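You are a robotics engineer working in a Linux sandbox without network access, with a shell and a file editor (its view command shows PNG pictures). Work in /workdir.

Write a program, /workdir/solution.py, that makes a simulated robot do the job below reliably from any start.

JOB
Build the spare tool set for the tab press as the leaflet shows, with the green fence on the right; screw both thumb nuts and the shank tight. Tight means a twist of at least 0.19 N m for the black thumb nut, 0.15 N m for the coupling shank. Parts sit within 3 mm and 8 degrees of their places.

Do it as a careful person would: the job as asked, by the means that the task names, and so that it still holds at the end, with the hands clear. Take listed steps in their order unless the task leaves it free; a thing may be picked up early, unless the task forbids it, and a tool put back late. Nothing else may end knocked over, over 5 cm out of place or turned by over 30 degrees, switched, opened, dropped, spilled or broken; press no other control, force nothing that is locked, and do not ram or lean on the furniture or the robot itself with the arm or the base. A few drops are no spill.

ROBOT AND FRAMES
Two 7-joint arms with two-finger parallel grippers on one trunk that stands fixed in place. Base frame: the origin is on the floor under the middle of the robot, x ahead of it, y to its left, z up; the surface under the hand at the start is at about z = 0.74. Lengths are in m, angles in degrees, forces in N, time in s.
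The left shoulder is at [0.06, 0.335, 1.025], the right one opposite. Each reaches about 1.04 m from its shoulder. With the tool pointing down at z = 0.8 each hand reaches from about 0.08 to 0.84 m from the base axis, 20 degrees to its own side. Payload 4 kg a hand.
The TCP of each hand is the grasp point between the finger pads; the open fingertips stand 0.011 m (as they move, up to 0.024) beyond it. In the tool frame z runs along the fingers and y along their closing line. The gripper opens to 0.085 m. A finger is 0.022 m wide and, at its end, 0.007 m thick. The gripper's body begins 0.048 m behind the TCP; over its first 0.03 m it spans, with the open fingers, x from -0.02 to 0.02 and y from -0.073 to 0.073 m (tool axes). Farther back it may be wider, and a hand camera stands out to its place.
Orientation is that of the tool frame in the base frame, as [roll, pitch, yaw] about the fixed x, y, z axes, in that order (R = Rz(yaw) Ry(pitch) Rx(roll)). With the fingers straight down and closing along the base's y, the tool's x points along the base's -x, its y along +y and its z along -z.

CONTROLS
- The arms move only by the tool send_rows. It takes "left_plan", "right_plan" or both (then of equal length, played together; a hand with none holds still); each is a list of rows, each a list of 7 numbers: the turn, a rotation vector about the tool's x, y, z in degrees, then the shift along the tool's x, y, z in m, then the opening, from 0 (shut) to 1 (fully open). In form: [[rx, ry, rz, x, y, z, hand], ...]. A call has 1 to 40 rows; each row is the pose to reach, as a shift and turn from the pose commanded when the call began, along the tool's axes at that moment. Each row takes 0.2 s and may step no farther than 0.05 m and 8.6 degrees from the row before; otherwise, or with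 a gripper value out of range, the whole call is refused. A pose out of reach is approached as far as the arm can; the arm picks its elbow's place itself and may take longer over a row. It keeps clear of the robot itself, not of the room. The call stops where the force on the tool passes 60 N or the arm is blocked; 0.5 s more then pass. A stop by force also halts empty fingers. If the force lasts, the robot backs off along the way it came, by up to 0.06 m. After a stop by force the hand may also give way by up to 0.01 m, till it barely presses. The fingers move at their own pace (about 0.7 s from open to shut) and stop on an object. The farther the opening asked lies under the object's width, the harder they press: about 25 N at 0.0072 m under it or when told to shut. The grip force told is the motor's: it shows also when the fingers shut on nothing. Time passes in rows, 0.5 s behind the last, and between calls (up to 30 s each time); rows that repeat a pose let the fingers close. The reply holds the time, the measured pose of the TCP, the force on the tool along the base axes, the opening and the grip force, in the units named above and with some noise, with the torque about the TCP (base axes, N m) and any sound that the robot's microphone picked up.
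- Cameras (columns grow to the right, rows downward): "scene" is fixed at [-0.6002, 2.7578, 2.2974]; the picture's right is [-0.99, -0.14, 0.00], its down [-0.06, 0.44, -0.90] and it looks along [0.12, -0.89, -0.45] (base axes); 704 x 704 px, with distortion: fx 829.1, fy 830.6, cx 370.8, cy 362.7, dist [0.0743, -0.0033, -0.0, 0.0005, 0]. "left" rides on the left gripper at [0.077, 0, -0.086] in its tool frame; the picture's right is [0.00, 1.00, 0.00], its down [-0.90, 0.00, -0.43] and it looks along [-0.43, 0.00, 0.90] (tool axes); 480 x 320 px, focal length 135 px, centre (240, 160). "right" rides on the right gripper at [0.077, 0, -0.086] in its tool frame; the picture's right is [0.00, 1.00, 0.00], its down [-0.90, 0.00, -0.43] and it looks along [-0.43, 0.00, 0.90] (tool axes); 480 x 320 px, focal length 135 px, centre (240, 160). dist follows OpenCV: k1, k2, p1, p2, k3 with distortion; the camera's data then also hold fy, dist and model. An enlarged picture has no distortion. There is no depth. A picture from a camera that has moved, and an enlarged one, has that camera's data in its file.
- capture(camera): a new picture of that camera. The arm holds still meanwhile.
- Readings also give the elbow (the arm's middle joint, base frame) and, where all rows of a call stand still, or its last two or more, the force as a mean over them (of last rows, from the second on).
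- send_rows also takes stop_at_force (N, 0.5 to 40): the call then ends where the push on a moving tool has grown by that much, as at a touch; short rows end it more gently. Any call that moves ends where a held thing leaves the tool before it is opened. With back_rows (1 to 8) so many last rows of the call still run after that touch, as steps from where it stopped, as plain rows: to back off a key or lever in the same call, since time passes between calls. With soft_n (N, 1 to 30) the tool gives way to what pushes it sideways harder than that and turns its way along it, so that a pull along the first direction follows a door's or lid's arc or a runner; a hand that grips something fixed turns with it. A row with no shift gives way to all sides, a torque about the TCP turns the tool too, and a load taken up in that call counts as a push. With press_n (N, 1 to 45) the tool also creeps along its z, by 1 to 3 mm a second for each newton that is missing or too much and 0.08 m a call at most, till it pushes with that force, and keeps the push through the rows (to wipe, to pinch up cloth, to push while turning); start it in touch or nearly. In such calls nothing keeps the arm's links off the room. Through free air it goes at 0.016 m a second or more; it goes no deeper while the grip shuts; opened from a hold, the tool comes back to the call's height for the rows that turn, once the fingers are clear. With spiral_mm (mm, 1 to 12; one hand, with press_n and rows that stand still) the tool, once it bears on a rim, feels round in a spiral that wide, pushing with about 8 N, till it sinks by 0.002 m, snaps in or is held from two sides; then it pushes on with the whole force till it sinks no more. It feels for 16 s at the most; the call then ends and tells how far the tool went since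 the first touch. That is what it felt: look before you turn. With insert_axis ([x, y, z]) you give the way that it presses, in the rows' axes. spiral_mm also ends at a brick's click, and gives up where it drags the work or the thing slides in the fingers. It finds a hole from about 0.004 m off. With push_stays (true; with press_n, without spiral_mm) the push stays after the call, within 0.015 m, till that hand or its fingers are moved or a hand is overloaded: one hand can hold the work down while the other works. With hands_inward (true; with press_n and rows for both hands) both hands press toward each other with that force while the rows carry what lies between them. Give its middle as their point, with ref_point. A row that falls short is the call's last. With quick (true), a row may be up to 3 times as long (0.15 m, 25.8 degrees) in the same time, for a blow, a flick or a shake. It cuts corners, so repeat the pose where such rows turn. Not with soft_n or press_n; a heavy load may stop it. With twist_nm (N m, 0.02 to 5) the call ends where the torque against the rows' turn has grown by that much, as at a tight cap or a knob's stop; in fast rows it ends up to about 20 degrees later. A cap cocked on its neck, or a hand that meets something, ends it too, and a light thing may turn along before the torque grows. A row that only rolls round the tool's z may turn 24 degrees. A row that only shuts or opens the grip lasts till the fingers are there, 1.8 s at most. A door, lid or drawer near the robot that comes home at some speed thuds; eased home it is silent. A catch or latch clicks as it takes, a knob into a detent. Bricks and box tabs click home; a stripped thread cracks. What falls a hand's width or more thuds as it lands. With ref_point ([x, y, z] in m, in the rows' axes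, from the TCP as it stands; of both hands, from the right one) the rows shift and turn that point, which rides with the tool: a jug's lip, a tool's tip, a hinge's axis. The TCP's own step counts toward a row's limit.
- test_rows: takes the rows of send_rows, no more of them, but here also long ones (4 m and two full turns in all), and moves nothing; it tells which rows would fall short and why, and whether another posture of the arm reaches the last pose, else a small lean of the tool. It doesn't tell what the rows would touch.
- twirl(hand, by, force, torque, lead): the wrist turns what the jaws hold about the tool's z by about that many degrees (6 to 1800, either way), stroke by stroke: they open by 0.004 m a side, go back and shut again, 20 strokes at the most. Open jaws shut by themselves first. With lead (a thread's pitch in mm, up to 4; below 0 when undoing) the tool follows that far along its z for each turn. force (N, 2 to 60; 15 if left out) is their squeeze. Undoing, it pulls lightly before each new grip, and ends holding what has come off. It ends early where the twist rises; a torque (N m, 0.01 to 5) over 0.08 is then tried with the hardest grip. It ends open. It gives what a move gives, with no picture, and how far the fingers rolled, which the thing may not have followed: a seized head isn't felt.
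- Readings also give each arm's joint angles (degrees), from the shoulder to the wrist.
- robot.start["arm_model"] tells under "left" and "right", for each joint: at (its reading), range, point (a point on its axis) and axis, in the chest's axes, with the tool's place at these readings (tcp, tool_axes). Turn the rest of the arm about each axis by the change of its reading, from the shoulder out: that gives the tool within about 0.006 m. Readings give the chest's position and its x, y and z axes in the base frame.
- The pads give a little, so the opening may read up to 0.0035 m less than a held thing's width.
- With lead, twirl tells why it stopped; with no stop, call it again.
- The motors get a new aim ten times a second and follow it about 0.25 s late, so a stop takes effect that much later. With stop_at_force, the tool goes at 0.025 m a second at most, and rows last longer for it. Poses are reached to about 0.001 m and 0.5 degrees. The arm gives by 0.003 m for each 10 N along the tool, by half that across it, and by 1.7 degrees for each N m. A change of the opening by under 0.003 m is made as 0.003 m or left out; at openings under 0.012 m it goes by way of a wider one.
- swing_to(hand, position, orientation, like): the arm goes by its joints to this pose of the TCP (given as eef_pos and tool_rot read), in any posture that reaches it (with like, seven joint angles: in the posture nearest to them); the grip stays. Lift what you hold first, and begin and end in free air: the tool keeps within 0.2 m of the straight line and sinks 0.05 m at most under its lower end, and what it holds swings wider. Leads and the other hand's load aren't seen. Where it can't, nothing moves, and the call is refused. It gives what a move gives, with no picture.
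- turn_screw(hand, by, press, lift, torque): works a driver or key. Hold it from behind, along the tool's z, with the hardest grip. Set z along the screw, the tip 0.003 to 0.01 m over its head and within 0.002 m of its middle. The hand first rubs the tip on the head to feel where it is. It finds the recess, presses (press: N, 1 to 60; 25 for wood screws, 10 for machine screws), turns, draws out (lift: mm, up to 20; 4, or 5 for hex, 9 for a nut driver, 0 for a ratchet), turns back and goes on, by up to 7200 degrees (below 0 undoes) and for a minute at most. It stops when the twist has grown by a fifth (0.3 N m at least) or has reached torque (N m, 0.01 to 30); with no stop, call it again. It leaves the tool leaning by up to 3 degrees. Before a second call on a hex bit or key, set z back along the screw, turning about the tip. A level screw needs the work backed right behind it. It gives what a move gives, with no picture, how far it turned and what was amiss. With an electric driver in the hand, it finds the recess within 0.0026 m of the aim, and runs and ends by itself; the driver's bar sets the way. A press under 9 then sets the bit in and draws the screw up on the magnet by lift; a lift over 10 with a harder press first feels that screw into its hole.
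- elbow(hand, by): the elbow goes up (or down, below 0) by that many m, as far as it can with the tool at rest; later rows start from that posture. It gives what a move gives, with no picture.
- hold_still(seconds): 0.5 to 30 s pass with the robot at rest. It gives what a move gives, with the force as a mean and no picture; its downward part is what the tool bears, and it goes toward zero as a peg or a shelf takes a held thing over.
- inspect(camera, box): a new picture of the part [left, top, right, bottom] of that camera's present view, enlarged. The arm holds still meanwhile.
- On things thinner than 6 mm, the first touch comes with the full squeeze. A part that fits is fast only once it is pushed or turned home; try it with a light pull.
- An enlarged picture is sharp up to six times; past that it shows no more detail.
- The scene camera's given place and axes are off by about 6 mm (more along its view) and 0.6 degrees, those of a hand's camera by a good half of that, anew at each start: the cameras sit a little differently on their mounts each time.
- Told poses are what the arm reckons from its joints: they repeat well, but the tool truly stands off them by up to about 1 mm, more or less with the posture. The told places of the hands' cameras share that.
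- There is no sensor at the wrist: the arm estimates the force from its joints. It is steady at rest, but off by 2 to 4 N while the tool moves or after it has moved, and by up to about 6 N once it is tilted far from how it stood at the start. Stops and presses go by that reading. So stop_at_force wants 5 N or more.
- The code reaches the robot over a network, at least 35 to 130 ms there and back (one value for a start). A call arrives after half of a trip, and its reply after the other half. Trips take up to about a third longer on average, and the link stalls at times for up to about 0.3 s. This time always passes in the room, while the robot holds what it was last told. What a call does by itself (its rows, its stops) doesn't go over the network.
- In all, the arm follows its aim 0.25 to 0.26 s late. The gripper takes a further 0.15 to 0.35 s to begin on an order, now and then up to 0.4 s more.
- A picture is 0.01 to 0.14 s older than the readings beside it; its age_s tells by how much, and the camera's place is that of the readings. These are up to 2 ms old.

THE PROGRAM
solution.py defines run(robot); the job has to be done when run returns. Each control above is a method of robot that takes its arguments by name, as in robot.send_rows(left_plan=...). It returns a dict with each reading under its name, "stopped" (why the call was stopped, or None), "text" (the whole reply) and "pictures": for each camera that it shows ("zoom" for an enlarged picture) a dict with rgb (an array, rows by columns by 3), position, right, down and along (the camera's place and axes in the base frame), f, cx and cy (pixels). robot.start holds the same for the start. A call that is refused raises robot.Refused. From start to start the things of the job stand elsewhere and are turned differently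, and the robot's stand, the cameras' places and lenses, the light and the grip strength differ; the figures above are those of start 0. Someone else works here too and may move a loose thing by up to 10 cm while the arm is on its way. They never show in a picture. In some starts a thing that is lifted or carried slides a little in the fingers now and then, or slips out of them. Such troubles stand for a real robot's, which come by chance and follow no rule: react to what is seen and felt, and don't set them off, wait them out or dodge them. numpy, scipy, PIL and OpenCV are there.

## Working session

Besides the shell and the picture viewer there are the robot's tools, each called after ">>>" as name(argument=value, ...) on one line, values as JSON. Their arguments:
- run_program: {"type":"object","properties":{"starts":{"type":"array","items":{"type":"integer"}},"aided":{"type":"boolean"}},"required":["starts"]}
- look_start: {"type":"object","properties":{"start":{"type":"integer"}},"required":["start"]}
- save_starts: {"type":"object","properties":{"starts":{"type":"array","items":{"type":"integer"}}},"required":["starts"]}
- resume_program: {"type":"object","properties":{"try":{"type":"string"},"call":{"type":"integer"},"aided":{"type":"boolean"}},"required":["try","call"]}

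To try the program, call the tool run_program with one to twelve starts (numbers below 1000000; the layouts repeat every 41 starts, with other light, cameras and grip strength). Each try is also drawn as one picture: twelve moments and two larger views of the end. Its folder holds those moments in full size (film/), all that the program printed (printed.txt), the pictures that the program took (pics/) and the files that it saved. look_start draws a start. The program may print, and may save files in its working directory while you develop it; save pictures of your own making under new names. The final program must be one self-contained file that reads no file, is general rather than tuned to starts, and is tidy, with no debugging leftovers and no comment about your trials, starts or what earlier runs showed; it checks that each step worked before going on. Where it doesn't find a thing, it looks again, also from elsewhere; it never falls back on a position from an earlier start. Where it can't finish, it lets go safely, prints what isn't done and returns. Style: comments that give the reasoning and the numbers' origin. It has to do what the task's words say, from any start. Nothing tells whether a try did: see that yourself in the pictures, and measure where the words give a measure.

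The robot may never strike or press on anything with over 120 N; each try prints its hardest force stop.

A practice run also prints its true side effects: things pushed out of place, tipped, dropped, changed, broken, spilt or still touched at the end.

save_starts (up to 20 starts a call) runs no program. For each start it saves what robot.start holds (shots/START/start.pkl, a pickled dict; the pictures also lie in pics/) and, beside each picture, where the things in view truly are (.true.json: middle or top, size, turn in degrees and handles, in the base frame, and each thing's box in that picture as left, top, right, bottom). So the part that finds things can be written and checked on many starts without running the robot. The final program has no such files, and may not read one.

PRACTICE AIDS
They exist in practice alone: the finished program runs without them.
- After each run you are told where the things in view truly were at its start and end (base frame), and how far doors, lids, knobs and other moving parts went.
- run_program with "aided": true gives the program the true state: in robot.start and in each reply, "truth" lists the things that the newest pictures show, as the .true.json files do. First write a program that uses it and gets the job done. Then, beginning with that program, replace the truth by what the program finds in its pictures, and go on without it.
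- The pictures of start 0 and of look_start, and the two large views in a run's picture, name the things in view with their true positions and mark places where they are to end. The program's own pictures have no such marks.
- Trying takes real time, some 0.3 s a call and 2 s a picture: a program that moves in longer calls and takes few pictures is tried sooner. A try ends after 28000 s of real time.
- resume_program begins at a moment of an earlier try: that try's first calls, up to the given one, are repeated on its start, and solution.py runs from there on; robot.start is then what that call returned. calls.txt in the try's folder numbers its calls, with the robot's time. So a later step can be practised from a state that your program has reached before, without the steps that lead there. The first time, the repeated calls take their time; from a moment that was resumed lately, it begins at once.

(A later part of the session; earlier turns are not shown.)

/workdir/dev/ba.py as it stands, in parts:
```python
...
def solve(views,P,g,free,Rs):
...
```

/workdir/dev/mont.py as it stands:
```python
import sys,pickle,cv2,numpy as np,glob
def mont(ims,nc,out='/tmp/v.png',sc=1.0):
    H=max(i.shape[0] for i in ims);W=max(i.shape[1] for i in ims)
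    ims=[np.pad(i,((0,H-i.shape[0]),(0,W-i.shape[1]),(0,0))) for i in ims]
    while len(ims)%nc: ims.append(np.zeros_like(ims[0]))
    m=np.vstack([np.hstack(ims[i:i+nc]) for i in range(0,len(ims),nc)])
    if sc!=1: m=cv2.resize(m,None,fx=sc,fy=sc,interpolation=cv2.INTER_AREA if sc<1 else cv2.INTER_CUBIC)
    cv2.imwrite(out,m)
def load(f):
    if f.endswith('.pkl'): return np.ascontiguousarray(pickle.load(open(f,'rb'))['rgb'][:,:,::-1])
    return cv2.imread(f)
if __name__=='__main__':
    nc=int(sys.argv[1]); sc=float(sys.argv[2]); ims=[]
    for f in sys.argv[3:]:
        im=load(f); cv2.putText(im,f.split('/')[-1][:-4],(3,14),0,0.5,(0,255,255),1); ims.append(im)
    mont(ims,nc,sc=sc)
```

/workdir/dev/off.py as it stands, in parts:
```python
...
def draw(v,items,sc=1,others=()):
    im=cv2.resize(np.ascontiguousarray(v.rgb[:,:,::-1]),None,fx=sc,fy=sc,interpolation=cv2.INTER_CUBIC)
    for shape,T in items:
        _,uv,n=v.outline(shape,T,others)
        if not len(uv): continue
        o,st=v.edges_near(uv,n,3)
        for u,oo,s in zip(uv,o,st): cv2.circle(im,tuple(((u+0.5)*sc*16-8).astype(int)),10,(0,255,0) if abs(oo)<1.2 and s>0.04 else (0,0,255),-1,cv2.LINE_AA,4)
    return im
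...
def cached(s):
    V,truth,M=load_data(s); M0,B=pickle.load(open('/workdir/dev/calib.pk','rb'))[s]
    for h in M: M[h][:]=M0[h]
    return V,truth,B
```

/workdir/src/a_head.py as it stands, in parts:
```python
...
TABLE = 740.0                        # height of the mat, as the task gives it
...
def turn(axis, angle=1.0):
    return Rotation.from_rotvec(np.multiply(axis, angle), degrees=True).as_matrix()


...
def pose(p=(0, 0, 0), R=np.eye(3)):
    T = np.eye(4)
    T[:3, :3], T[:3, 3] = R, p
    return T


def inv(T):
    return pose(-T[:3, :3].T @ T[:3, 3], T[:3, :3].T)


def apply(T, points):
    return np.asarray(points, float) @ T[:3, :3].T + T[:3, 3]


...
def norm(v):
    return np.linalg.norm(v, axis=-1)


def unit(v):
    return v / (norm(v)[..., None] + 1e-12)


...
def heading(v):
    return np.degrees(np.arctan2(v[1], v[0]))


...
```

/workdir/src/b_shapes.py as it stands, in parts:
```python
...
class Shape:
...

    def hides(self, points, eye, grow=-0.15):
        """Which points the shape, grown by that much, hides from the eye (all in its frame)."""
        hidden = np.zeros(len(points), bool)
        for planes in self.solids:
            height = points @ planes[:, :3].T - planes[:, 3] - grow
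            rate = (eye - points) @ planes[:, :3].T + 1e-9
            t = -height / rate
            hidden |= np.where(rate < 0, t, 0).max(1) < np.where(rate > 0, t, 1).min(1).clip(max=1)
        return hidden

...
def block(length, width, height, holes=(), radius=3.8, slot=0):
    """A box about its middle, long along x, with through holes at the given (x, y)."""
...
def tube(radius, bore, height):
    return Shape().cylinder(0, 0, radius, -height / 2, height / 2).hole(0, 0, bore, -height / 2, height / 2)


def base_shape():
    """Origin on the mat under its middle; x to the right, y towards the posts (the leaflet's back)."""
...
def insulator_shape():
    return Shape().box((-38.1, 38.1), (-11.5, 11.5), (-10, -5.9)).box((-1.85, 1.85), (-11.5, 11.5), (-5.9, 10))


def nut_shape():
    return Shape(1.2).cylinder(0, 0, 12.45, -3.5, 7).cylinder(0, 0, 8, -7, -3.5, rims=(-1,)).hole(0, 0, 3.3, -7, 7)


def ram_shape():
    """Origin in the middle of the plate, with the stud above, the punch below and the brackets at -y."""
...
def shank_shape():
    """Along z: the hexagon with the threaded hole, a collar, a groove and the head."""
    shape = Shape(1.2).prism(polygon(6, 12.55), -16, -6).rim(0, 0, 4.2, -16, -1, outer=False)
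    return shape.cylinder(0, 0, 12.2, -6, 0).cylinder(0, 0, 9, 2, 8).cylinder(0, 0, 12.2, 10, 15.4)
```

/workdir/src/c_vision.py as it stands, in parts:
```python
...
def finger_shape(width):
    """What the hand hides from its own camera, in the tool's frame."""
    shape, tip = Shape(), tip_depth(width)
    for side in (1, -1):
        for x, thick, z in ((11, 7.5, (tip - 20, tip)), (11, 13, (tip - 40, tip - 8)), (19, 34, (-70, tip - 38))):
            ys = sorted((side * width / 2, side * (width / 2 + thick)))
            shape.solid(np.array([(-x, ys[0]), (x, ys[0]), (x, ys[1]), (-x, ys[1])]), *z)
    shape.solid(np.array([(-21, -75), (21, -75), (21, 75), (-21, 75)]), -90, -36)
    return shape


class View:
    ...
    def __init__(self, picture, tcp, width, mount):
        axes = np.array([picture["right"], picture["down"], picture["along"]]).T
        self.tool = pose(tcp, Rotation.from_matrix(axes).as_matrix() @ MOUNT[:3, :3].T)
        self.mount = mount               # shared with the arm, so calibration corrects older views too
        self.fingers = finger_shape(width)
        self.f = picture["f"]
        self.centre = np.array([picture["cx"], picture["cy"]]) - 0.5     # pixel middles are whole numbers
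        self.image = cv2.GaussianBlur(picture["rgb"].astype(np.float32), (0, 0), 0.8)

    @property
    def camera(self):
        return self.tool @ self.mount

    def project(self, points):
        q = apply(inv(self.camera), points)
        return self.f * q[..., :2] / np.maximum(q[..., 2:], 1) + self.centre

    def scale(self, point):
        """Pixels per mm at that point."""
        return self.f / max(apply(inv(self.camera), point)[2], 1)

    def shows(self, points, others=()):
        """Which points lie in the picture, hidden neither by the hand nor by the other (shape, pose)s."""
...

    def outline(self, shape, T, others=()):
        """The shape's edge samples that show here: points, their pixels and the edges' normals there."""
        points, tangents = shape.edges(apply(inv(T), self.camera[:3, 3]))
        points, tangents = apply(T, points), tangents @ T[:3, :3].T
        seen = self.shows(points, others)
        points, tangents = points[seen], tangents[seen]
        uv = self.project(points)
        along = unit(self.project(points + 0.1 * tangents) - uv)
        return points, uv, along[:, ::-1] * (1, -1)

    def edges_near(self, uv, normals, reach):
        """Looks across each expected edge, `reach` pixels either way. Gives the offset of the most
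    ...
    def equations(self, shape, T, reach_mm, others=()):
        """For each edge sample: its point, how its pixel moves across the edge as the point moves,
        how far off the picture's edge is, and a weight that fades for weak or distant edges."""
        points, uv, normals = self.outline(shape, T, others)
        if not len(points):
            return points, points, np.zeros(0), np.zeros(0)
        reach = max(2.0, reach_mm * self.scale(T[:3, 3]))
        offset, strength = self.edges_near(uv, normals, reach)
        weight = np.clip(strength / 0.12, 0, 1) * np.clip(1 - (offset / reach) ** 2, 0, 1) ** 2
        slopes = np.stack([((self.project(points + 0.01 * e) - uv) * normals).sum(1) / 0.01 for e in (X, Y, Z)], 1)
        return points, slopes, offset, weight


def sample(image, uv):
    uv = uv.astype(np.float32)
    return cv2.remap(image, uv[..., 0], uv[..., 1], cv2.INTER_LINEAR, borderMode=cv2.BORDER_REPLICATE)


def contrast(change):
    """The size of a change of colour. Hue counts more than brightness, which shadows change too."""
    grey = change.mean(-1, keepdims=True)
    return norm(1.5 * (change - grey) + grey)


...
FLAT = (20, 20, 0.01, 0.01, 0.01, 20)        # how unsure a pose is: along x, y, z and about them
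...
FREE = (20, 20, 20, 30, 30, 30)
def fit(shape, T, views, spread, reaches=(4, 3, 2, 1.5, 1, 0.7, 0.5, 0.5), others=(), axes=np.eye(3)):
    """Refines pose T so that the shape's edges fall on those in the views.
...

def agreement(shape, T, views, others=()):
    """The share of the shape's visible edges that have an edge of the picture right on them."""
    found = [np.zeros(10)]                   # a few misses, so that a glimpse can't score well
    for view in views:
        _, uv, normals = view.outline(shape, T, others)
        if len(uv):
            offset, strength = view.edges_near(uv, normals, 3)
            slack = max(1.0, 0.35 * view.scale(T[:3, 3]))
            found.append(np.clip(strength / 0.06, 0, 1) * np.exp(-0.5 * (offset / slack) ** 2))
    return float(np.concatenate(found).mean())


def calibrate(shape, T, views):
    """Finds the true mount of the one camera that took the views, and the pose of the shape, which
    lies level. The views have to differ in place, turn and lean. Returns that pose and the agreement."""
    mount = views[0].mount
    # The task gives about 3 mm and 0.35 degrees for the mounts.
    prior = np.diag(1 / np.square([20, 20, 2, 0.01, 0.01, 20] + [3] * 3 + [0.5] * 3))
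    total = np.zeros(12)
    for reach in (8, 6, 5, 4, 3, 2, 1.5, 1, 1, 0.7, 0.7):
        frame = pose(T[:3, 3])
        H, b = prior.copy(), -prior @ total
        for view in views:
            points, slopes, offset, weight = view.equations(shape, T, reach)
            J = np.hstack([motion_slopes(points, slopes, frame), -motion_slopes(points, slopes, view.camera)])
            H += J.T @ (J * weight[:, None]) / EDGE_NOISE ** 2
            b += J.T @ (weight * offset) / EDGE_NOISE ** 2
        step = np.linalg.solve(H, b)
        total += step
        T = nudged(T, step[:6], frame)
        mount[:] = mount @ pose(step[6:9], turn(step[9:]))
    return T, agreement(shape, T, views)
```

View /tmp/v.png

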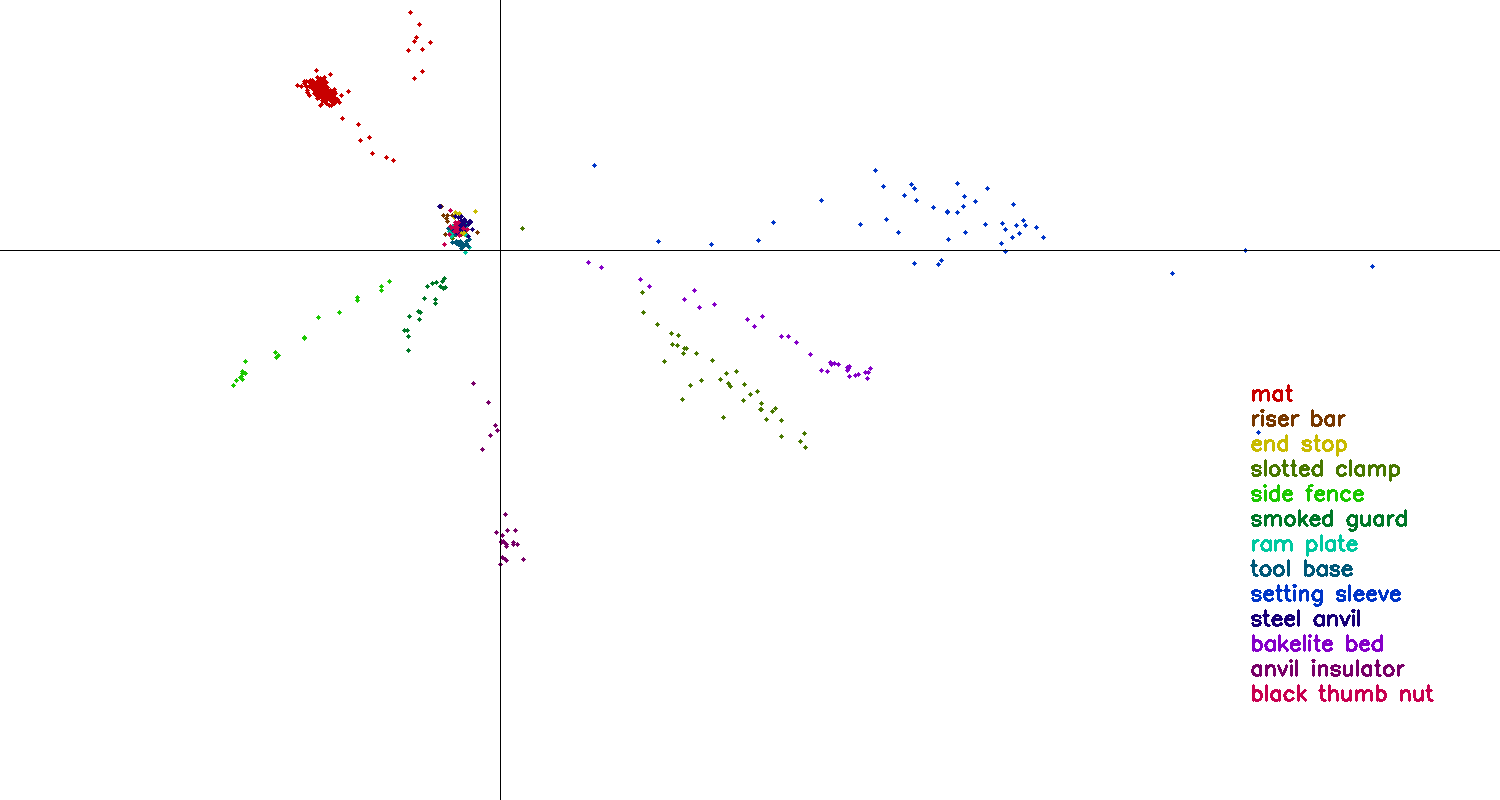

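```bash
cd /workdir; cat > src/d_parts.py <<'E'
# ---------------------------------------------------------------------------------------------
# The parts. Sizes were measured in close pictures; places are those of the leaflet.
# ---------------------------------------------------------------------------------------------

# Colours as (red - green, blue - green) / (red + green + blue).
MAT, GREY, YELLOW, GREEN, SMOKE = (-0.11, 0.105), (0, 0), (0.035, -0.24), (-0.165, -0.115), (-0.035, -0.075)
ORANGE, BROWN, RED = (0.26, -0.16), (0.31, -0.11), (0.42, 0)

SAME = np.eye(3)
ON_SIDE, ON_END, OVER = turn(X, 90), turn(Y, 90), turn(X, 180)
HALF_TURN = [SAME, turn(Z, 180)]
ROUND = [turn(Z, a) for a in range(0, 360, 15)]


def either_way_up(turns):
    return turns + [R @ OVER for R in turns]


class Kind:
    """A kind of part.

    alike   the turns that leave it looking the same
    rests   how it can lie on the mat; the first is how it is laid out
    """

    def __init__(self, name, shape, tint, alike, rests, count=1):
        self.name, self.shape, self.tint, self.alike, self.count = name, shape, tint, alike, count
        self.rests = [self.resting(R) for R in rests]
        self.spread = FLAT
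        self.seeds = [SAME] if len(alike) > 1 else HALF_TURN

    def resting(self, R):
        return pose((0, 0, TABLE - (self.shape.points() @ R[2]).min()), R)


PINS = ((16, 0), (-16, 0))
BLOCK, BLOCK_RESTS = either_way_up(HALF_TURN), (SAME, ON_SIDE, ON_END)

BASE = Kind("tool base", base_shape(), GREY, [SAME], [])
BASE.rests = [pose((0, 0, TABLE))]
INSULATOR = Kind("insulator", insulator_shape(), YELLOW, HALF_TURN, (SAME, ON_SIDE, turn(Y, 156)))
ANVIL = Kind("anvil", block(34.8, 22.8, 15.7), GREY, BLOCK, BLOCK_RESTS, 2)
RISER = Kind("riser bar", block(51.9, 19.8, 11, PINS), GREY, BLOCK, BLOCK_RESTS[:2], 2)
BED = Kind("bed", block(156, 58, 10, itertools.product((58, -58), (16, -16)), 3.55), BROWN, BLOCK, BLOCK_RESTS[:1])
STOP = Kind("end stop", block(56, 24.8, 8, PINS), GREY, BLOCK, BLOCK_RESTS[:2])
FENCE = Kind("side fence", STOP.shape, GREEN, BLOCK, BLOCK_RESTS[:2])
CLAMP = Kind("slotted clamp", block(50, 19, 7, [(0, 0)], slot=16), ORANGE, BLOCK, BLOCK_RESTS[:2], 2)
NUT = Kind("thumb nut", nut_shape(), GREY, ROUND, (SAME, OVER, ON_SIDE), 2)
SLEEVE = Kind("sleeve", tube(10, 5.4, 45), RED, either_way_up(ROUND), (SAME, ON_SIDE), 2)
RAM = Kind("ram plate", ram_shape(), GREY, [SAME], (SAME, turn(X, -45), ON_SIDE, turn(X, -90), turn(X, 150)))
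SHANK = Kind("shank", shank_shape(), GREY, ROUND, (ON_SIDE, SAME, OVER))
GUARD = Kind("guard", block(86, 3.8, 50), SMOKE, BLOCK, (SAME, ON_SIDE))
GUARD.rests[0][2, 3] += 4                       # it stands in a holder
RAM.spread = FREE                               # it lies on a cradle, on other parts or tipped over
RAM.seeds = [R @ turn(X, a) for R in HALF_TURN for a in (0, 15, -20)]
SHANK.seeds = ROUND[::2]                        # it mirrors the mat, so its outline tells little
KINDS = [BED, RAM, INSULATOR, FENCE, GUARD, CLAMP, SLEEVE, STOP, RISER, ANVIL, NUT, SHANK]


E
cat > src/e_search.py <<'E'
# ---------------------------------------------------------------------------------------------
# Search: colour proposes places on the mat, the fit of the edges decides
# ---------------------------------------------------------------------------------------------

CELL = 1.5                                      # of the maps, in mm
BENCH = (200, -480, 900, 480)                   # the part of the table that is searched


def grid(area, cell=CELL):
    return np.stack(np.meshgrid(np.arange(area[0], area[2], cell), np.arange(area[1], area[3], cell)), -1)


def plan_view(views, xy, z, tint):
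    """How much each view shows that colour at the points xy of a level plane; NaN where it can't tell."""
    points = np.dstack([xy, np.full(xy.shape[:2], z)])
    return np.array([sample(view.likeness(tint), view.project(points), np.nan) for view in views])


def footprint(shape, R, size):
    """The shape from above as a mask of the maps' cells, about its origin."""
    mask = np.zeros((2 * size + 1, 2 * size + 1), np.uint8)
    for corners in shape.corners:
        outline = (((corners @ R.T)[:, :2] / CELL + size) * 16).astype(np.int32)
        cv2.fillConvexPoly(mask, cv2.convexHull(outline), 1, shift=4)
    return mask


def proposals(kind, rest, views, area, most):
    """Poses where the part's footprint is filled with its colour and the ground around it is not."""
    body = apply(rest, kind.shape.corners[0])[:, 2]
    xy = grid(area)
    seen = plan_view(views, xy, (body.max() + body.mean()) / 2, kind.tint)
    mean = np.nansum(seen, 0) / np.maximum(np.isfinite(seen).sum(0), 1)
    colour = (mean + np.nan_to_num(np.fmin.reduce(seen, 0))).astype(np.float32) / 2
    radius = norm(apply(rest, kind.shape.points())[:, :2]).max()
    yaws = np.linspace(0, 180, int(radius * 0.7), endpoint=False)     # the ends move 4.5 mm a step
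    scores = []
    for yaw in yaws:
        inside = footprint(kind.shape, turn(Z, yaw) @ rest[:3, :3], int(radius / CELL) + 5)
        ring = cv2.dilate(inside, np.ones((7, 7), np.uint8)) - inside
        scores.append(cv2.filter2D(colour, -1, inside / inside.sum() - ring / ring.sum()))
    best, which = np.max(scores, 0), np.argmax(scores, 0)
    peaks = np.argwhere((best == cv2.dilate(best, np.ones((9, 9), np.uint8))) & (best > 0.1))
    peaks = sorted(map(tuple, peaks), key=lambda peak: -best[peak])[:most]
    return [pose((*xy[peak], 0), turn(Z, yaws[which[peak]])) @ rest for peak in peaks]


def colour_share(kind, T, views, others=()):
    """How much of what shows of the part's main body has the part's colour."""
    corners = apply(T, kind.shape.corners[0])
    points = np.vstack([corners * share + corners.mean(0) * (1 - share) for share in (0.3, 0.5, 0.7, 0.85)])
    values = [sample(view.likeness(kind.tint), view.project(points[view.shows(points, others)])[None])[0]
              for view in views if view.shows(points, others).any()]
    return float(np.nanmean(np.concatenate(values + [[0]])))


def search(kind, views, area=BENCH, others=(), rests=1):
    """Finds parts of that kind that lie in one of its first rests, apart from the other (shape, pose)s.
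    Returns (merit, pose)s, best first."""
    found = []
    for rest in kind.rests[:rests]:
        for T in proposals(kind, rest, views, area, 14):
            if any(shape.holds(apply(inv(at), T[:3, 3]), 2) for shape, at in others):
                continue
            near = sorted((view for view in views if view.shows(T[None, :3, 3])[0]),
                          key=lambda view: norm(view.camera[:3, 3] - T[:3, 3]))[:4]
            around = [other for other in others if norm(other[1][:3, 3] - T[:3, 3]) < 160]
            seeds = [pose(T[:3, 3], turn(Z, heading(T[:3, 0])) @ R @ rest[:3, :3]) for R in kind.seeds]
            rough = [fit(kind.shape, seed, near[:3], kind.spread, (6, 4, 3, 2)) for seed in seeds]
            T, share = fit(kind.shape, max(rough, key=lambda r: r[1])[0], near, kind.spread, (2, 1.5, 1, 1), around)
            found.append((share * colour_share(kind, T, near, around) ** 0.5, T))
    return sorted(found, key=lambda f: -f[0])


E
python3 - <<'E'
s=open('/workdir/src/c_vision.py').read()
s=s.replace('''        self.image = cv2.GaussianBlur(picture["rgb"].astype(np.float32), (0, 0), 0.8)
''','''        self.image = cv2.GaussianBlur(picture["rgb"].astype(np.float32), (0, 0), 0.8)
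        self.tints = {}
''')
s=s.replace('''    def outline(self, shape, T, others=()):''','''    def likeness(self, tint):
        """A picture of how much each pixel has that colour, from 0 to 1; NaN on the hand."""
        if tint not in self.tints:
            rgb = self.image + 3
            mat = rgb[(rgb[..., 1] > 1.25 * rgb[..., 0]) & (rgb[..., 2] > 1.1 * rgb[..., 1])]
            if len(mat) > 10000:                 # the mat's known blue tells the camera's colour cast
                rgb = rgb / np.median(mat, 0) * (0.67, 1, 1.27)
            chroma = (rgb[..., ::2] - rgb[..., 1:2]) / rgb.sum(-1, keepdims=True)
            # Sheen pales a colour towards grey, and grey steel takes on some of the mat's blue.
            ray, least, most = (MAT, 0, 0.3) if tint == GREY else (tint, 0.8 if tint == MAT else 0.4, 1.4)
            share = np.clip(chroma @ ray / np.dot(ray, ray), least, most)
            off = norm(chroma - share[..., None] * ray) / (0.025 + 0.12 * norm(tint))
            hand = np.zeros(off.shape, np.uint8)
            for corners in self.fingers.corners:
                outline = self.project(apply(self.tool, corners)).clip(-1e4, 1e4).astype(np.int32)
                cv2.fillConvexPoly(hand, cv2.convexHull(outline), 1)
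            self.tints[tint] = np.where(hand, np.nan, np.exp(-off ** 2)).astype(np.float32)
        return self.tints[tint]

    def outline(self, shape, T, others=()):''')
s=s.replace('''def sample(image, uv):
    uv = uv.astype(np.float32)
    return cv2.remap(image, uv[..., 0], uv[..., 1], cv2.INTER_LINEAR, borderMode=cv2.BORDER_REPLICATE)
''','''def sample(image, uv, outside=None):
    uv = uv.astype(np.float32)
    border = cv2.BORDER_REPLICATE if outside is None else cv2.BORDER_CONSTANT
    return cv2.remap(image, uv[..., 0], uv[..., 1], cv2.INTER_LINEAR, borderMode=border, borderValue=outside)
''')
s=s.replace("(-21, 75)]), -90, -36)","(-21, 75)]), -80, -42)")
open('/workdir/src/c_vision.py','w').write(s)
s=open('/workdir/src/b_shapes.py').read()
s=s.replace('''    def hides(self, points''','''    def holds(self, points, grow=0.0):
        """Which points lie in the shape, grown by that much."""
        return np.any([(points @ planes[:, :3].T < planes[:, 3] + grow).all(-1) for planes in self.solids], 0)

    def hides(self, points''')
open('/workdir/src/b_shapes.py','w').write(s)
E
cd dev; cat > t7.py <<'E'
from off import *
NAMES={'tool base':BASE,'anvil insulator':INSULATOR,'bakelite bed':BED,'steel anvil':ANVIL,'riser bar':RISER,'end stop':STOP,'slotted clamp':CLAMP,'setting sleeve':SLEEVE,'side fence':FENCE,'ram plate':RAM,'smoked guard':GUARD,'black thumb nut':NUT}
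for s in map(int,sys.argv[1:]):
    V,truth,B=cached(s); V=[v for v in V if v.tag=='survey']; others=[]; print('--',s)
    for k in [BASE]+KINDS:
        t0=time.time(); F=search(k,V,others=others); out=[]
        tr=[np.array(t['centre'][:2])*1000 for t in truth if NAMES.get(t['name']) is k]
        for m,T in F[:k.count+2]:
            e=min([norm(T[:2,3]-c) for c in tr]+[999]); out.append(f'{m:.2f}({e:.0f})')
        others+=[(k.shape,T) for m,T in F[:k.count]]
        print(f'{k.name:14s} {time.time()-t0:.1f}s',' '.join(out))
    mont([draw(v,others) for v in V],3,out=f'/tmp/v{s}.png')
E
python3 t7.py 0 3 5 7
```

```text
-- 0
tool base      2.6s 0.63(0) 0.17(403) 0.16(34)
bed            1.5s 0.86(0) 0.50(23) 0.21(82)
ram plate      2.2s 0.71(5) 0.50(293) 0.50(289)
insulator      1.1s 0.70(0) 0.38(673) 0.32(679)
side fence     0.6s 0.86(0) 0.15(336)
guard          1.0s 0.35(214) 0.34(184) 0.30(121)
slotted clamp  0.8s 0.72(1) 0.68(1) 0.24(703) 0.24(22)
sleeve         0.7s 0.84(0) 0.78(1) 0.28(302) 0.23(260)
end stop       0.7s 0.86(0) 0.42(96) 0.37(695)
riser bar      0.7s 0.75(0) 0.68(1) 0.43(583) 0.43(597)
anvil          0.5s 0.74(1) 0.72(0) 0.53(302) 0.47(335)
thumb nut      0.3s 0.77(95) 0.76(1) 0.40(94)
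shank          1.6s 0.65(999) 0.34(999) 0.33(999)
-- 3
tool base      3.8s 0.58(0) 0.38(584) 0.38(584)
bed            1.7s 0.73(0) 0.29(69) 0.22(70)
ram plate      2.2s 0.62(451) 0.53(5) 0.51(402)
insulator      0.9s 0.75(0) 0.28(407) 0.27(396)
side fence     0.5s 0.82(1) 0.11(377)
guard          0.9s 0.39(169) 0.39(173) 0.26(167)
slotted clamp  0.8s 0.67(0) 0.25(155) 0.24(477) 0.24(2)
sleeve         0.7s 0.79(1) 0.72(0) 0.24(257) 0.23(268)
end stop       0.8s 0.76(1) 0.43(734) 0.38(750)
riser bar      0.8s 0.65(1) 0.65(0) 0.49(671) 0.47(674)
anvil          0.5s 0.76(1) 0.69(0) 0.52(294) 0.41(241)
thumb nut      0.3s 0.75(1) 0.73(74) 0.48(290) 0.41(299)
shank          2.3s 0.67(999) 0.38(999) 0.36(999)
-- 5
tool base      3.6s 0.54(1) 0.21(463) 0.21(378)
bed            1.8s 0.55(1) 0.48(24) 0.38(67)
ram plate      3.1s 0.67(6) 0.35(269) 0.35(267)
insulator      1.0s 0.70(1) 0.35(749) 0.33(667)
side fence     0.5s 0.68(1)
guard          1.0s 0.70(11) 0.34(472) 0.33(138)
slotted clamp  0.7s 0.70(2) 0.67(1) 0.33(289) 0.23(479)
sleeve         0.7s 0.83(1) 0.80(0) 0.29(224) 0.29(190)
end stop       0.8s 0.72(2) 0.48(218) 0.38(465)
riser bar      0.8s 0.73(1) 0.69(1) 0.29(414) 0.28(297)
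anvil          0.6s 0.74(1) 0.74(0) 0.41(189) 0.31(510)
thumb nut      0.3s 0.79(419) 0.73(1) 0.40(393)
shank          1.6s 0.64(999) 0.40(999) 0.40(999)
-- 7
tool base      2.8s 0.73(1) 0.41(604) 0.24(581)
bed            1.5s 0.75(0) 0.28(66) 0.26(70)
ram plate      2.1s 0.70(5) 0.51(565) 0.48(624)
insulator      0.8s 0.76(1) 0.26(413) 0.23(435)
side fence     0.6s 0.85(1) 0.25(92) 0.21(110)
guard          0.9s 0.55(680) 0.50(679) 0.47(19)
slotted clamp  0.7s 0.76(1) 0.75(0) 0.30(148) 0.25(144)
sleeve         0.6s 0.83(0) 0.79(1) 0.19(288) 0.19(269)
end stop       0.5s 0.83(1) 0.49(142) 0.46(709)
riser bar      0.6s 0.79(0) 0.77(1) 0.48(817) 0.47(800)
anvil          0.5s 0.78(1) 0.72(1) 0.54(352) 0.46(317)
thumb nut      0.3s 0.83(1) 0.80(387) 0.44(412)
shank          2.0s 0.64(999) 0.40(999) 0.38(999)
```

```bash
cd /workdir; python3 - <<'E'
s=open('/workdir/src/e_search.py').read()
a=s.index('def colour_share'); b=s.index('def search')
s=s[:a]+'''def plainness(kind, T, views, others=()):
    """How much of what shows of the part's main body has its colour and no edge that it shouldn't have."""
    corners = apply(T, kind.shape.corners[0])
    mixes = np.random.default_rng(0).dirichlet(np.full(len(corners), 2 / len(corners)), 300)
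    values = [np.zeros(10)]
    for view in views:
        points = mixes @ corners
        uv = view.project(points[view.shows(points, others)])
        edges = view.outline(kind.shape, T)[1]
        if len(uv) and len(edges):
            uv = uv[norm(uv[:, None] - edges).min(1) > max(2.5, 1.5 * view.scale(T[:3, 3]))][None]
        if uv.size and len(edges):
            here = sample(view.image, uv)
            change = sum(contrast(sample(view.image, uv + d) - sample(view.image, uv - d)) for d in np.eye(2))
            smooth = np.exp(-(change / (here.mean(-1) + 25) / 0.2) ** 2)
            values.append(np.nan_to_num(sample(view.likeness(kind.tint), uv) ** 0.5 * smooth)[0])
    return float(np.concatenate(values).mean())


'''+s[b:]
s=s.replace("share * colour_share(kind, T, near, around) ** 0.5","share * plainness(kind, T, near, around) ** 0.5")
s=s.replace('''    seen = plan_view(views, xy, (body.max() + body.mean()) / 2, kind.tint)
''','''    heights = np.arange(body.max() - 1, body.min(), -14)
    seen = np.vstack([plan_view(views, xy, z, kind.tint) for z in heights])
''')
open('/workdir/src/e_search.py','w').write(s)
s=open('/workdir/src/c_vision.py').read()
s=s.replace('''            if len(mat) > 10000:                 # the mat's known blue tells the camera's colour cast
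                rgb = rgb / np.median(mat, 0) * (0.67, 1, 1.27)
''','''            mat = np.median(mat, 0) if len(mat) > 10000 else (67, 100, 127)
            rgb = rgb / mat * (0.67, 1, 1.27)    # the mat's known blue tells the camera's cast and gain
''')
s=s.replace('''            ray, least, most = (MAT, 0, 0.3) if tint == GREY else (tint, 0.8 if tint == MAT else 0.4, 1.4)
            share = np.clip(chroma @ ray / np.dot(ray, ray), least, most)
            off = norm(chroma - share[..., None] * ray) / (0.025 + 0.12 * norm(tint))
''','''            ray, shares, brightest = tint
            share = np.clip(chroma @ ray / np.dot(ray, ray), *shares)
            off = norm(chroma - share[..., None] * ray) / (0.025 + 0.12 * share * norm(ray))
            off += (rgb.mean(-1) - brightest).clip(0) / 0.4
''')
open('/workdir/src/c_vision.py','w').write(s)
s=open('/workdir/src/d_parts.py').read()
a=s.index('# Colours as'); b=s.index('SAME =')
s=s[:a]+'''# A colour is a hue as (red - green, blue - green) / (red + green + blue), the shares of it that occur
# and its greatest brightness (the mat's is 1). Sheen pales a hue; steel takes on some of the mat's.
MAT = ((-0.11, 0.105), (0.8, 1.4), 9)
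GREY = (MAT[0], (0, 0.3), 9)
BLACK = (MAT[0], (0, 0.3), 1.1)
SMOKE = ((-0.035, -0.075), (0.5, 1.4), 1.2)
YELLOW, GREEN, ORANGE, BROWN, RED = ((hue, (0.4, 1.4), 9) for hue in (
    (0.035, -0.24), (-0.165, -0.115), (0.26, -0.16), (0.31, -0.11), (0.42, 0)))

'''+s[b:]
s=s.replace('block(56, 24.8, 8, PINS), GREY','block(56, 24.8, 8, PINS), BLACK').replace('nut_shape(), GREY','nut_shape(), BLACK')
open('/workdir/src/d_parts.py','w').write(s)
E
cd dev; (python3 t7.py 0 3 5 7 > /tmp/a.txt &  python3 t7.py 9 12 14 15 > /tmp/b.txt; wait); paste <(cut -c1-62 /tmp/a.txt | awk '{printf "%-62s\n",$0}') <(cut -c16- /tmp/b.txt)
```

```text
-- 0                                                          	
tool base      3.8s 0.68(0) 0.19(403) 0.17(30)                	4.1s 0.52(1) 0.18(513) 0.18(511)
bed            1.8s 0.85(0) 0.15(69) 0.14(55)                 	2.0s 0.53(1) 0.25(59) 0.22(68)
ram plate      2.7s 0.71(5) 0.49(573) 0.48(289)               	2.1s 0.54(497) 0.52(493) 0.43(512)
insulator      1.1s 0.68(0) 0.35(673) 0.27(680)               	1.0s 0.67(1) 0.34(647) 0.31(651)
side fence     0.6s 0.84(0)                                   	0.6s 0.67(1)
guard          1.4s 0.29(4) 0.28(134) 0.28(206)               	1.2s 0.41(1) 0.27(152) 0.27(222)
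slotted clamp  0.9s 0.51(1) 0.39(1) 0.19(703) 0.17(404)       	0.8s 0.53(1) 0.45(1) 0.20(192) 0.16(348)
sleeve         0.9s 0.59(0) 0.58(1) 0.25(264)                 	0.8s 0.59(2) 0.40(2)
end stop       0.8s 0.86(0) 0.38(471) 0.38(695)               	0.8s 0.82(1) 0.41(219) 0.31(817)
riser bar      0.9s 0.77(0) 0.71(1) 0.46(616) 0.45(583)       	0.9s 0.67(1) 0.64(1) 0.31(252) 0.30(668)
anvil          0.8s 0.77(1) 0.74(0) 0.51(335) 0.32(595)       	0.7s 0.61(1) 0.50(1) 0.35(254) 0.27(571)
thumb nut      0.5s 0.77(95) 0.76(1) 0.37(271) 0.35(323)      	0.5s 0.78(101) 0.62(1) 0.26(305) 0.24(158)
shank          2.0s 0.69(999) 0.35(999) 0.33(999)             	2.3s 0.50(999) 0.31(999) 0.25(999)
-- 3                                                          	
tool base      3.9s 0.63(0) 0.38(584) 0.29(604)               	3.5s 0.61(1) 0.18(524) 0.17(434)
bed            1.8s 0.73(0) 0.20(66) 0.17(57)                 	1.9s 0.64(1) 0.25(65) 0.21(70)
ram plate      2.4s 0.56(452) 0.52(5) 0.48(401)               	3.4s 0.73(7) 0.50(16) 0.30(758)
insulator      1.0s 0.70(0) 0.16(38) 0.15(39)                 	1.2s 0.77(1) 0.31(700) 0.27(593)
side fence     0.6s 0.80(1) 0.22(21)                          	0.6s 0.80(1)
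guard          1.4s 0.67(1) 0.53(7) 0.33(182)                 	1.3s 0.48(2) 0.28(514) 0.25(580)
slotted clamp  0.9s 0.49(0) 0.21(75) 0.17(390) 0.16(477)      	0.8s 0.52(2) 0.39(0) 0.21(311) 0.14(439)
sleeve         0.8s 0.54(0) 0.47(1) 0.18(191)                 	0.7s 0.56(1) 0.52(1)
end stop       0.8s 0.75(1) 0.42(734) 0.41(791)               	1.1s 0.68(1) 0.41(241) 0.39(257)
riser bar      0.9s 0.64(1) 0.63(0) 0.50(660) 0.48(671)       	0.8s 0.82(2) 0.68(1) 0.28(453) 0.27(95)
anvil          0.7s 0.78(1) 0.70(0) 0.54(294) 0.47(244)       	0.7s 0.78(1) 0.71(0) 0.32(497) 0.31(491)
thumb nut      0.5s 0.74(1) 0.71(74) 0.40(341) 0.40(343)      	0.5s 0.81(277) 0.80(1) 0.25(215) 0.24(225)
shank          2.6s 0.69(999) 0.37(999) 0.33(999)             	1.9s 0.58(999) 0.25(999) 0.20(999)
-- 5                                                          	
tool base      3.9s 0.59(1) 0.24(460) 0.23(485)               	4.4s 0.54(1) 0.30(593) 0.23(574)
bed            1.7s 0.52(1) 0.46(24) 0.29(67)                 	1.8s 0.78(0) 0.19(68) 0.19(69)
ram plate      2.7s 0.66(6) 0.36(448) 0.36(432)               	2.3s 0.71(4) 0.54(523) 0.48(356)
insulator      1.1s 0.67(1) 0.32(749) 0.30(641)               	1.0s 0.68(0) 0.12(28) 0.11(39)
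side fence     0.7s 0.66(1)                                   	0.7s 0.74(1)
guard          1.4s 0.56(1) 0.31(323) 0.30(332)               	1.6s 0.71(1) 0.35(635) 0.34(125)
slotted clamp  0.9s 0.50(2) 0.38(1) 0.22(287) 0.13(478)       	0.9s 0.50(1) 0.40(1) 0.27(260) 0.21(250)
sleeve         0.9s 0.58(1) 0.55(0)                           	0.9s 0.53(1) 0.46(1) 0.00(88) 0.00(82)
end stop       1.2s 0.68(2) 0.39(446) 0.38(465)               	1.0s 0.83(1) 0.42(685) 0.42(671)
riser bar      1.0s 0.72(1) 0.67(1) 0.35(157) 0.30(266)       	1.0s 0.84(1) 0.67(1) 0.48(652) 0.47(647)
anvil          0.7s 0.75(0) 0.74(1) 0.30(561) 0.24(184)       	0.7s 0.73(1) 0.70(1) 0.57(303) 0.47(272)
thumb nut      0.5s 0.78(419) 0.69(1) 0.31(554) 0.26(333)     	0.6s 0.75(274) 0.68(1) 0.36(391) 0.30(421)
shank          2.0s 0.64(999) 0.33(999) 0.31(999)             	2.7s 0.62(999) 0.31(999) 0.30(999)
-- 7                                                          	
tool base      4.3s 0.73(1) 0.29(604) 0.26(579)               	4.0s 0.62(1) 0.22(573) 0.21(565)
bed            1.9s 0.74(0) 0.21(69) 0.19(69)                 	1.9s 0.69(1) 0.22(65) 0.20(212)
ram plate      2.5s 0.74(5) 0.49(566) 0.47(303)               	2.4s 0.71(5) 0.55(554) 0.42(355)
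insulator      1.0s 0.72(1) 0.17(35) 0.15(34)                 	1.1s 0.68(0) 0.34(560) 0.20(571)
side fence     0.7s 0.85(1)                                   	0.7s 0.68(1)
guard          1.4s 0.37(125) 0.32(681) 0.30(221)             	1.3s 0.29(202) 0.26(195) 0.00(218)
slotted clamp  0.8s 0.56(1) 0.53(0) 0.26(148) 0.21(144)       	0.9s 0.45(0) 0.44(1) 0.19(273) 0.17(288)
sleeve         0.8s 0.59(0) 0.51(1) 0.21(289) 0.12(282)       	0.9s 0.55(1) 0.50(1)
end stop       0.9s 0.81(1) 0.44(709) 0.43(691)               	0.9s 0.75(0) 0.44(806) 0.43(788)
riser bar      0.8s 0.77(0) 0.76(1) 0.48(817) 0.47(800)       	0.8s 0.78(1) 0.65(1) 0.50(381) 0.45(359)
anvil          0.7s 0.73(1) 0.49(318) 0.42(355) 0.42(329)     	0.7s 0.70(0) 0.67(1) 0.51(384) 0.37(179)
thumb nut      0.4s 0.82(1) 0.79(387) 0.36(670) 0.32(722)     	0.5s 0.72(118) 0.69(1) 0.43(388) 0.39(331)
shank          2.4s 0.65(999) 0.33(999) 0.31(999)             	2.6s 0.66(999) 0.35(999) 0.33(999)
```

```bash
cd /workdir/dev; cat > t8.py <<'E'
from off import *
ims=[]
for s,name in((0,'smoked guard'),(7,'smoked guard'),(15,'smoked guard'),(9,'smoked guard'),(9,'ram plate'),(12,'ram plate')):
    V,truth,B=cached(s); V=[v for v in V if v.tag=='survey']; t=[t for t in truth if t['name']==name][0]; c=np.array(t['centre'])*1000; print(s,t['centre'],t['yaw'],t['tilt'],t['foot_top_z'])
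    vs=[v for v in V if v.shows(c[None])[0]][:4]
    for v in vs:
        u=v.project(c); a=cv2.getRectSubPix(v.rgb[:,:,::-1].copy(),(180,110),tuple(map(float,u))); 
        l=cv2.getRectSubPix(np.nan_to_num(v.likeness(SMOKE if 'guard' in name else GREY)),(180,110),tuple(map(float,u)))
        ims.append(np.hstack([cv2.resize(a,None,fx=1.5,fy=1.5),cv2.resize(np.dstack([l*255]*3).astype(np.uint8),None,fx=1,fy=1.5)]))
    ims+=[ims[0]*0]*(4-len(vs))
mont(ims,4)
E
python3 t8.py
```

```text
0 [0.749, 0.26, 0.769] -75.0 0 [0.744, 0.794]
7 [0.725, 0.343, 0.769] -83.0 0 [0.744, 0.794]
15 [0.704, 0.243, 0.769] -76.0 0 [0.744, 0.794]
9 [0.745, 0.244, 0.769] -77.0 0 [0.744, 0.794]
9 [0.719, 0.02, 0.756] -93.0 45 [0.73, 0.783]
12 [0.589, -0.331, 0.758] 9.0 0 [0.74, 0.776]
```

View /tmp/v.png

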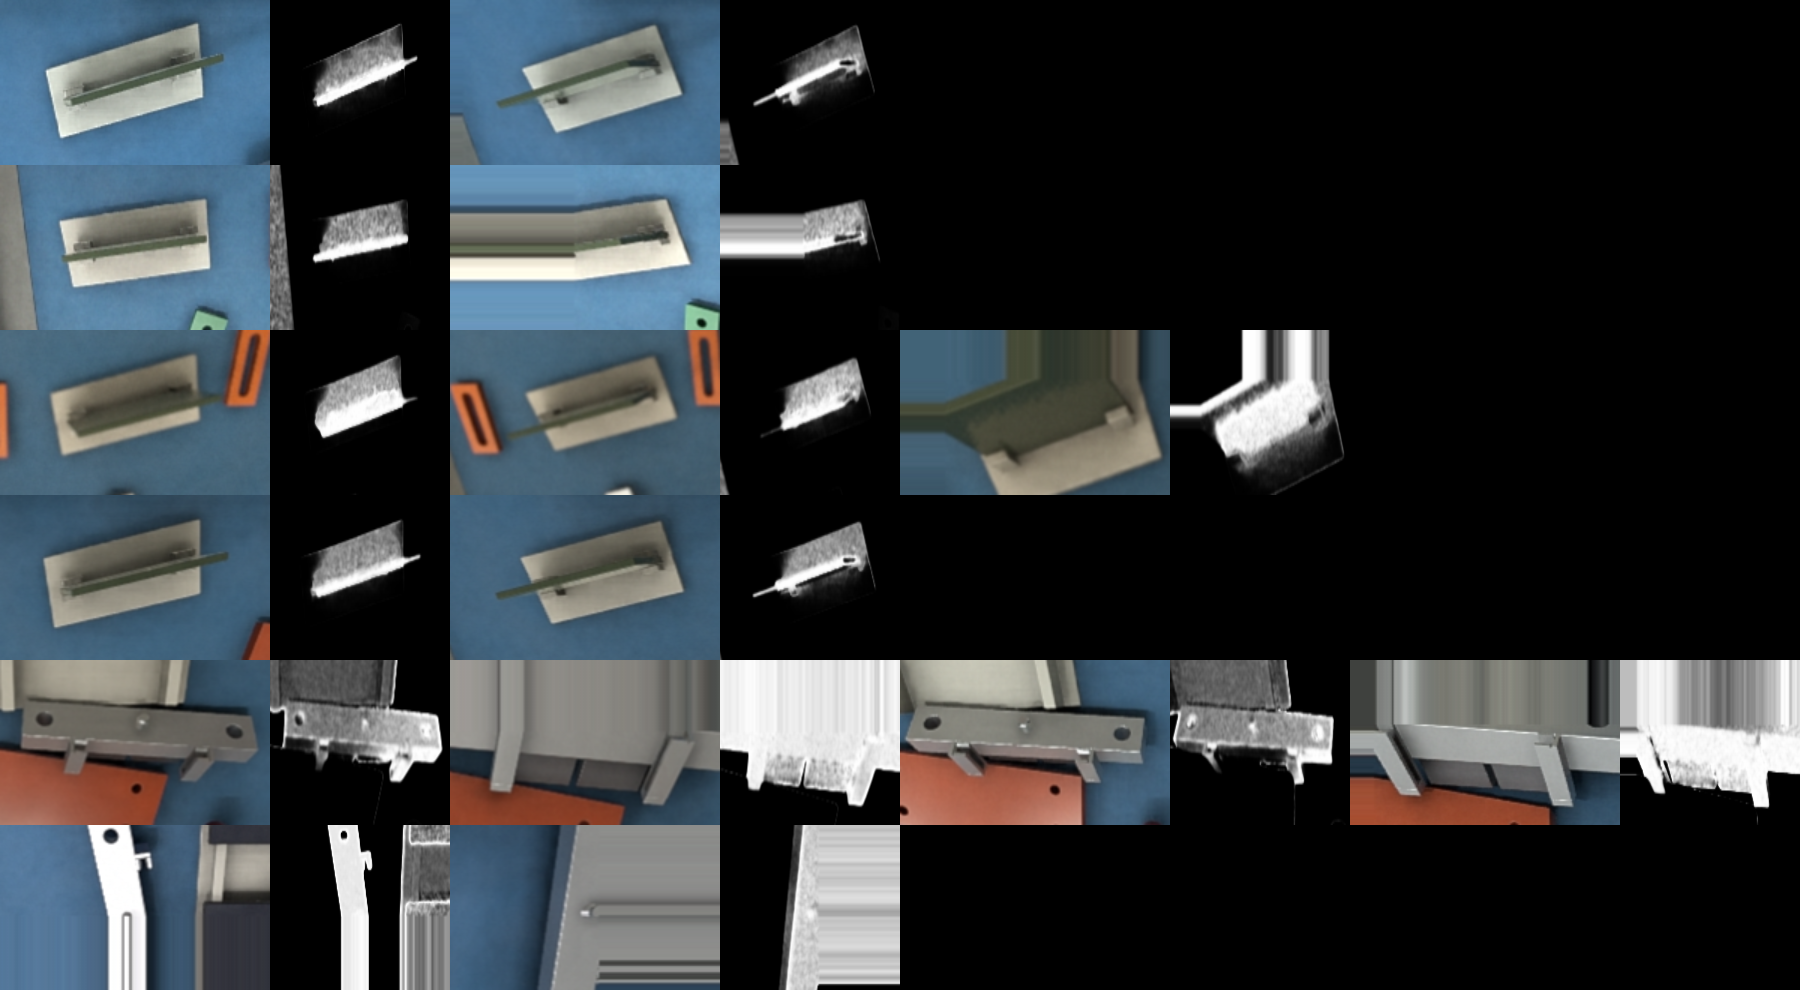

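```bash
cd /workdir; python3 - <<'E'
s=open('/workdir/src/c_vision.py').read()
a=s.index('def agreement'); b=s.index('def calibrate')
s=s[:a]+'''def agreement(shape, T, views, others=()):
    """The share of the shape's visible edges that have an edge of the picture right on them. It is
    taken in the level direction where it is least, since long edges alone fit many a thing."""
    expected, found = np.eye(2) * 5, np.zeros((2, 2))        # a few misses: a glimpse can't score well
    for view in views:
        points, uv, normals = view.outline(shape, T, others)
        if len(uv):
            offset, strength = view.edges_near(uv, normals, 3)
            slack = max(1.0, 0.35 * view.scale(T[:3, 3]))
            hit = np.clip(strength / 0.06, 0, 1) * np.exp(-0.5 * (offset / slack) ** 2)
            across = unit(view.slopes(points, uv, normals))[:, :2]
            expected += across.T @ across
            found += across.T @ (across * hit[:, None])
    return float(np.linalg.eigvals(np.linalg.solve(expected, found)).real.min())


'''+s[b:]
s=s.replace('''        slopes = np.stack([((self.project(points + 0.01 * e) - uv) * normals).sum(1) / 0.01 for e in (X, Y, Z)], 1)
        return points, slopes, offset, weight
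''','''        return points, self.slopes(points, uv, normals), offset, weight

    def slopes(self, points, uv, normals):
        return np.stack([((self.project(points + 0.01 * e) - uv) * normals).sum(1) / 0.01 for e in (X, Y, Z)], 1)
''')
open('/workdir/src/c_vision.py','w').write(s)
s=open('/workdir/src/d_parts.py').read()
s=s.replace("for a in (0, 15, -20)]","for a in (20, 0, -22, -45, -68)]").replace("(SAME, turn(X, -45), ON_SIDE,","(SAME, ON_SIDE,")
open('/workdir/src/d_parts.py','w').write(s)
E
cd dev; (python3 t7.py 0 3 5 7 > /tmp/a.txt &  python3 t7.py 9 12 14 15 > /tmp/b.txt; wait); paste <(cut -c1-62 /tmp/a.txt | awk '{printf "%-62s\n",$0}') <(cut -c16- /tmp/b.txt) | grep -v "fence\|sleeve\|bed\|insul"
```

```text
-- 0                                                          	
tool base      4.1s 0.67(0) 0.17(30) 0.16(403)                	4.5s 0.51(1) 0.18(513) 0.17(511)
ram plate      3.6s 0.65(5) 0.42(569) 0.24(576)               	2.9s 0.52(6) 0.44(497) 0.36(498)
guard          1.4s 0.17(4) 0.16(154) 0.14(134)               	1.3s 0.36(1) 0.16(167) 0.16(405)
slotted clamp  0.9s 0.50(1) 0.38(1) 0.17(404) 0.16(703)       	0.8s 0.48(1) 0.44(1) 0.19(192) 0.15(348)
end stop       0.8s 0.77(0) 0.33(682) 0.28(703)               	0.9s 0.76(1) 0.36(799) 0.30(817)
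riser bar      0.9s 0.68(1) 0.68(0) 0.45(616) 0.38(597)       	0.9s 0.66(1) 0.61(1) 0.42(656) 0.38(641)
anvil          0.8s 0.75(1) 0.71(0) 0.50(335) 0.23(63)        	0.6s 0.58(1) 0.54(394) 0.40(1) 0.23(412)
thumb nut      0.5s 0.75(95) 0.74(1) 0.32(271) 0.30(323)      	0.5s 0.75(101) 0.53(1) 0.34(385) 0.22(164)
shank          2.0s 0.64(999) 0.32(999) 0.25(999)             	2.0s 0.47(999) 0.28(999) 0.27(999)
-- 3                                                          	
tool base      3.7s 0.61(0) 0.37(584) 0.26(604)               	3.6s 0.57(1) 0.16(434) 0.14(380)
ram plate      3.1s 0.45(5) 0.43(452) 0.42(482)               	4.9s 0.57(7) 0.29(16) 0.21(691)
guard          1.3s 0.65(1) 0.29(7) 0.14(22)                  	1.3s 0.44(2) 0.26(514) 0.21(580)
slotted clamp  0.9s 0.44(0) 0.20(75) 0.16(477) 0.15(21)       	0.8s 0.48(2) 0.39(0) 0.18(311) 0.13(466)
end stop       0.8s 0.74(1) 0.41(734) 0.36(750)               	1.1s 0.59(1) 0.18(184) 0.15(285)
riser bar      0.8s 0.62(1) 0.57(0) 0.44(674) 0.42(660)       	0.8s 0.74(2) 0.66(1) 0.27(453) 0.16(407)
anvil          0.7s 0.77(1) 0.61(0) 0.51(294) 0.33(243)       	0.7s 0.74(1) 0.62(0) 0.19(102) 0.18(226)
thumb nut      0.5s 0.71(1) 0.68(74) 0.38(341) 0.32(343)      	0.5s 0.78(277) 0.76(1) 0.21(215) 0.20(316)
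shank          2.5s 0.60(999) 0.35(999) 0.31(999)             	1.8s 0.52(999) 0.25(999) 0.12(999)
-- 5                                                          	
tool base      3.7s 0.52(1) 0.20(377) 0.19(485)               	4.1s 0.53(1) 0.25(593) 0.18(576)
ram plate      3.5s 0.56(6) 0.26(397) 0.24(281)               	2.9s 0.67(4) 0.43(523) 0.38(608)
guard          1.3s 0.43(1) 0.24(323) 0.22(332)               	1.3s 0.69(1) 0.29(195) 0.25(217)
slotted clamp  0.8s 0.45(2) 0.33(1) 0.20(287) 0.11(478)       	0.7s 0.48(1) 0.39(1) 0.25(260) 0.19(250)
end stop       0.8s 0.56(2) 0.23(537) 0.22(510)               	0.7s 0.80(1) 0.39(685) 0.39(699)
riser bar      0.7s 0.68(1) 0.64(1) 0.30(297) 0.26(266)       	0.6s 0.80(1) 0.66(1) 0.46(664) 0.35(652)
anvil          0.5s 0.72(1) 0.71(0) 0.26(561) 0.22(189)       	0.5s 0.66(1) 0.62(1) 0.53(303) 0.37(272)
thumb nut      0.3s 0.76(419) 0.67(1) 0.25(554) 0.24(333)     	0.4s 0.70(274) 0.62(1) 0.31(391) 0.24(421)
shank          1.3s 0.60(999) 0.29(999) 0.27(999)             	1.8s 0.57(999) 0.27(999) 0.26(999)
-- 7                                                          	
tool base      2.7s 0.70(1) 0.26(604) 0.21(579)               	2.5s 0.52(1) 0.21(573) 0.20(565)
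ram plate      2.6s 0.73(5) 0.38(566) 0.37(648)               	2.5s 0.70(5) 0.42(554) 0.29(555)
guard          1.2s 0.28(221) 0.25(20) 0.18(245)              	1.0s 0.23(195) 0.21(202) 0.00(218)
slotted clamp  0.7s 0.55(1) 0.51(0) 0.24(148) 0.20(144)       	0.7s 0.45(0) 0.43(1) 0.17(273) 0.17(288)
end stop       0.8s 0.81(1) 0.41(709) 0.38(701)               	0.8s 0.72(0) 0.41(806) 0.35(775)
riser bar      0.7s 0.70(0) 0.69(1) 0.48(817) 0.34(800)       	0.7s 0.70(1) 0.62(1) 0.48(381) 0.38(376)
anvil          0.6s 0.69(1) 0.40(329) 0.39(318) 0.38(355)     	0.7s 0.68(0) 0.59(1) 0.41(384) 0.33(429)
thumb nut      0.5s 0.81(1) 0.78(387) 0.32(670) 0.25(699)     	0.5s 0.69(118) 0.67(1) 0.39(388) 0.35(331)
shank          2.4s 0.64(999) 0.27(999) 0.27(999)             	2.3s 0.58(999) 0.34(999) 0.32(999)
```

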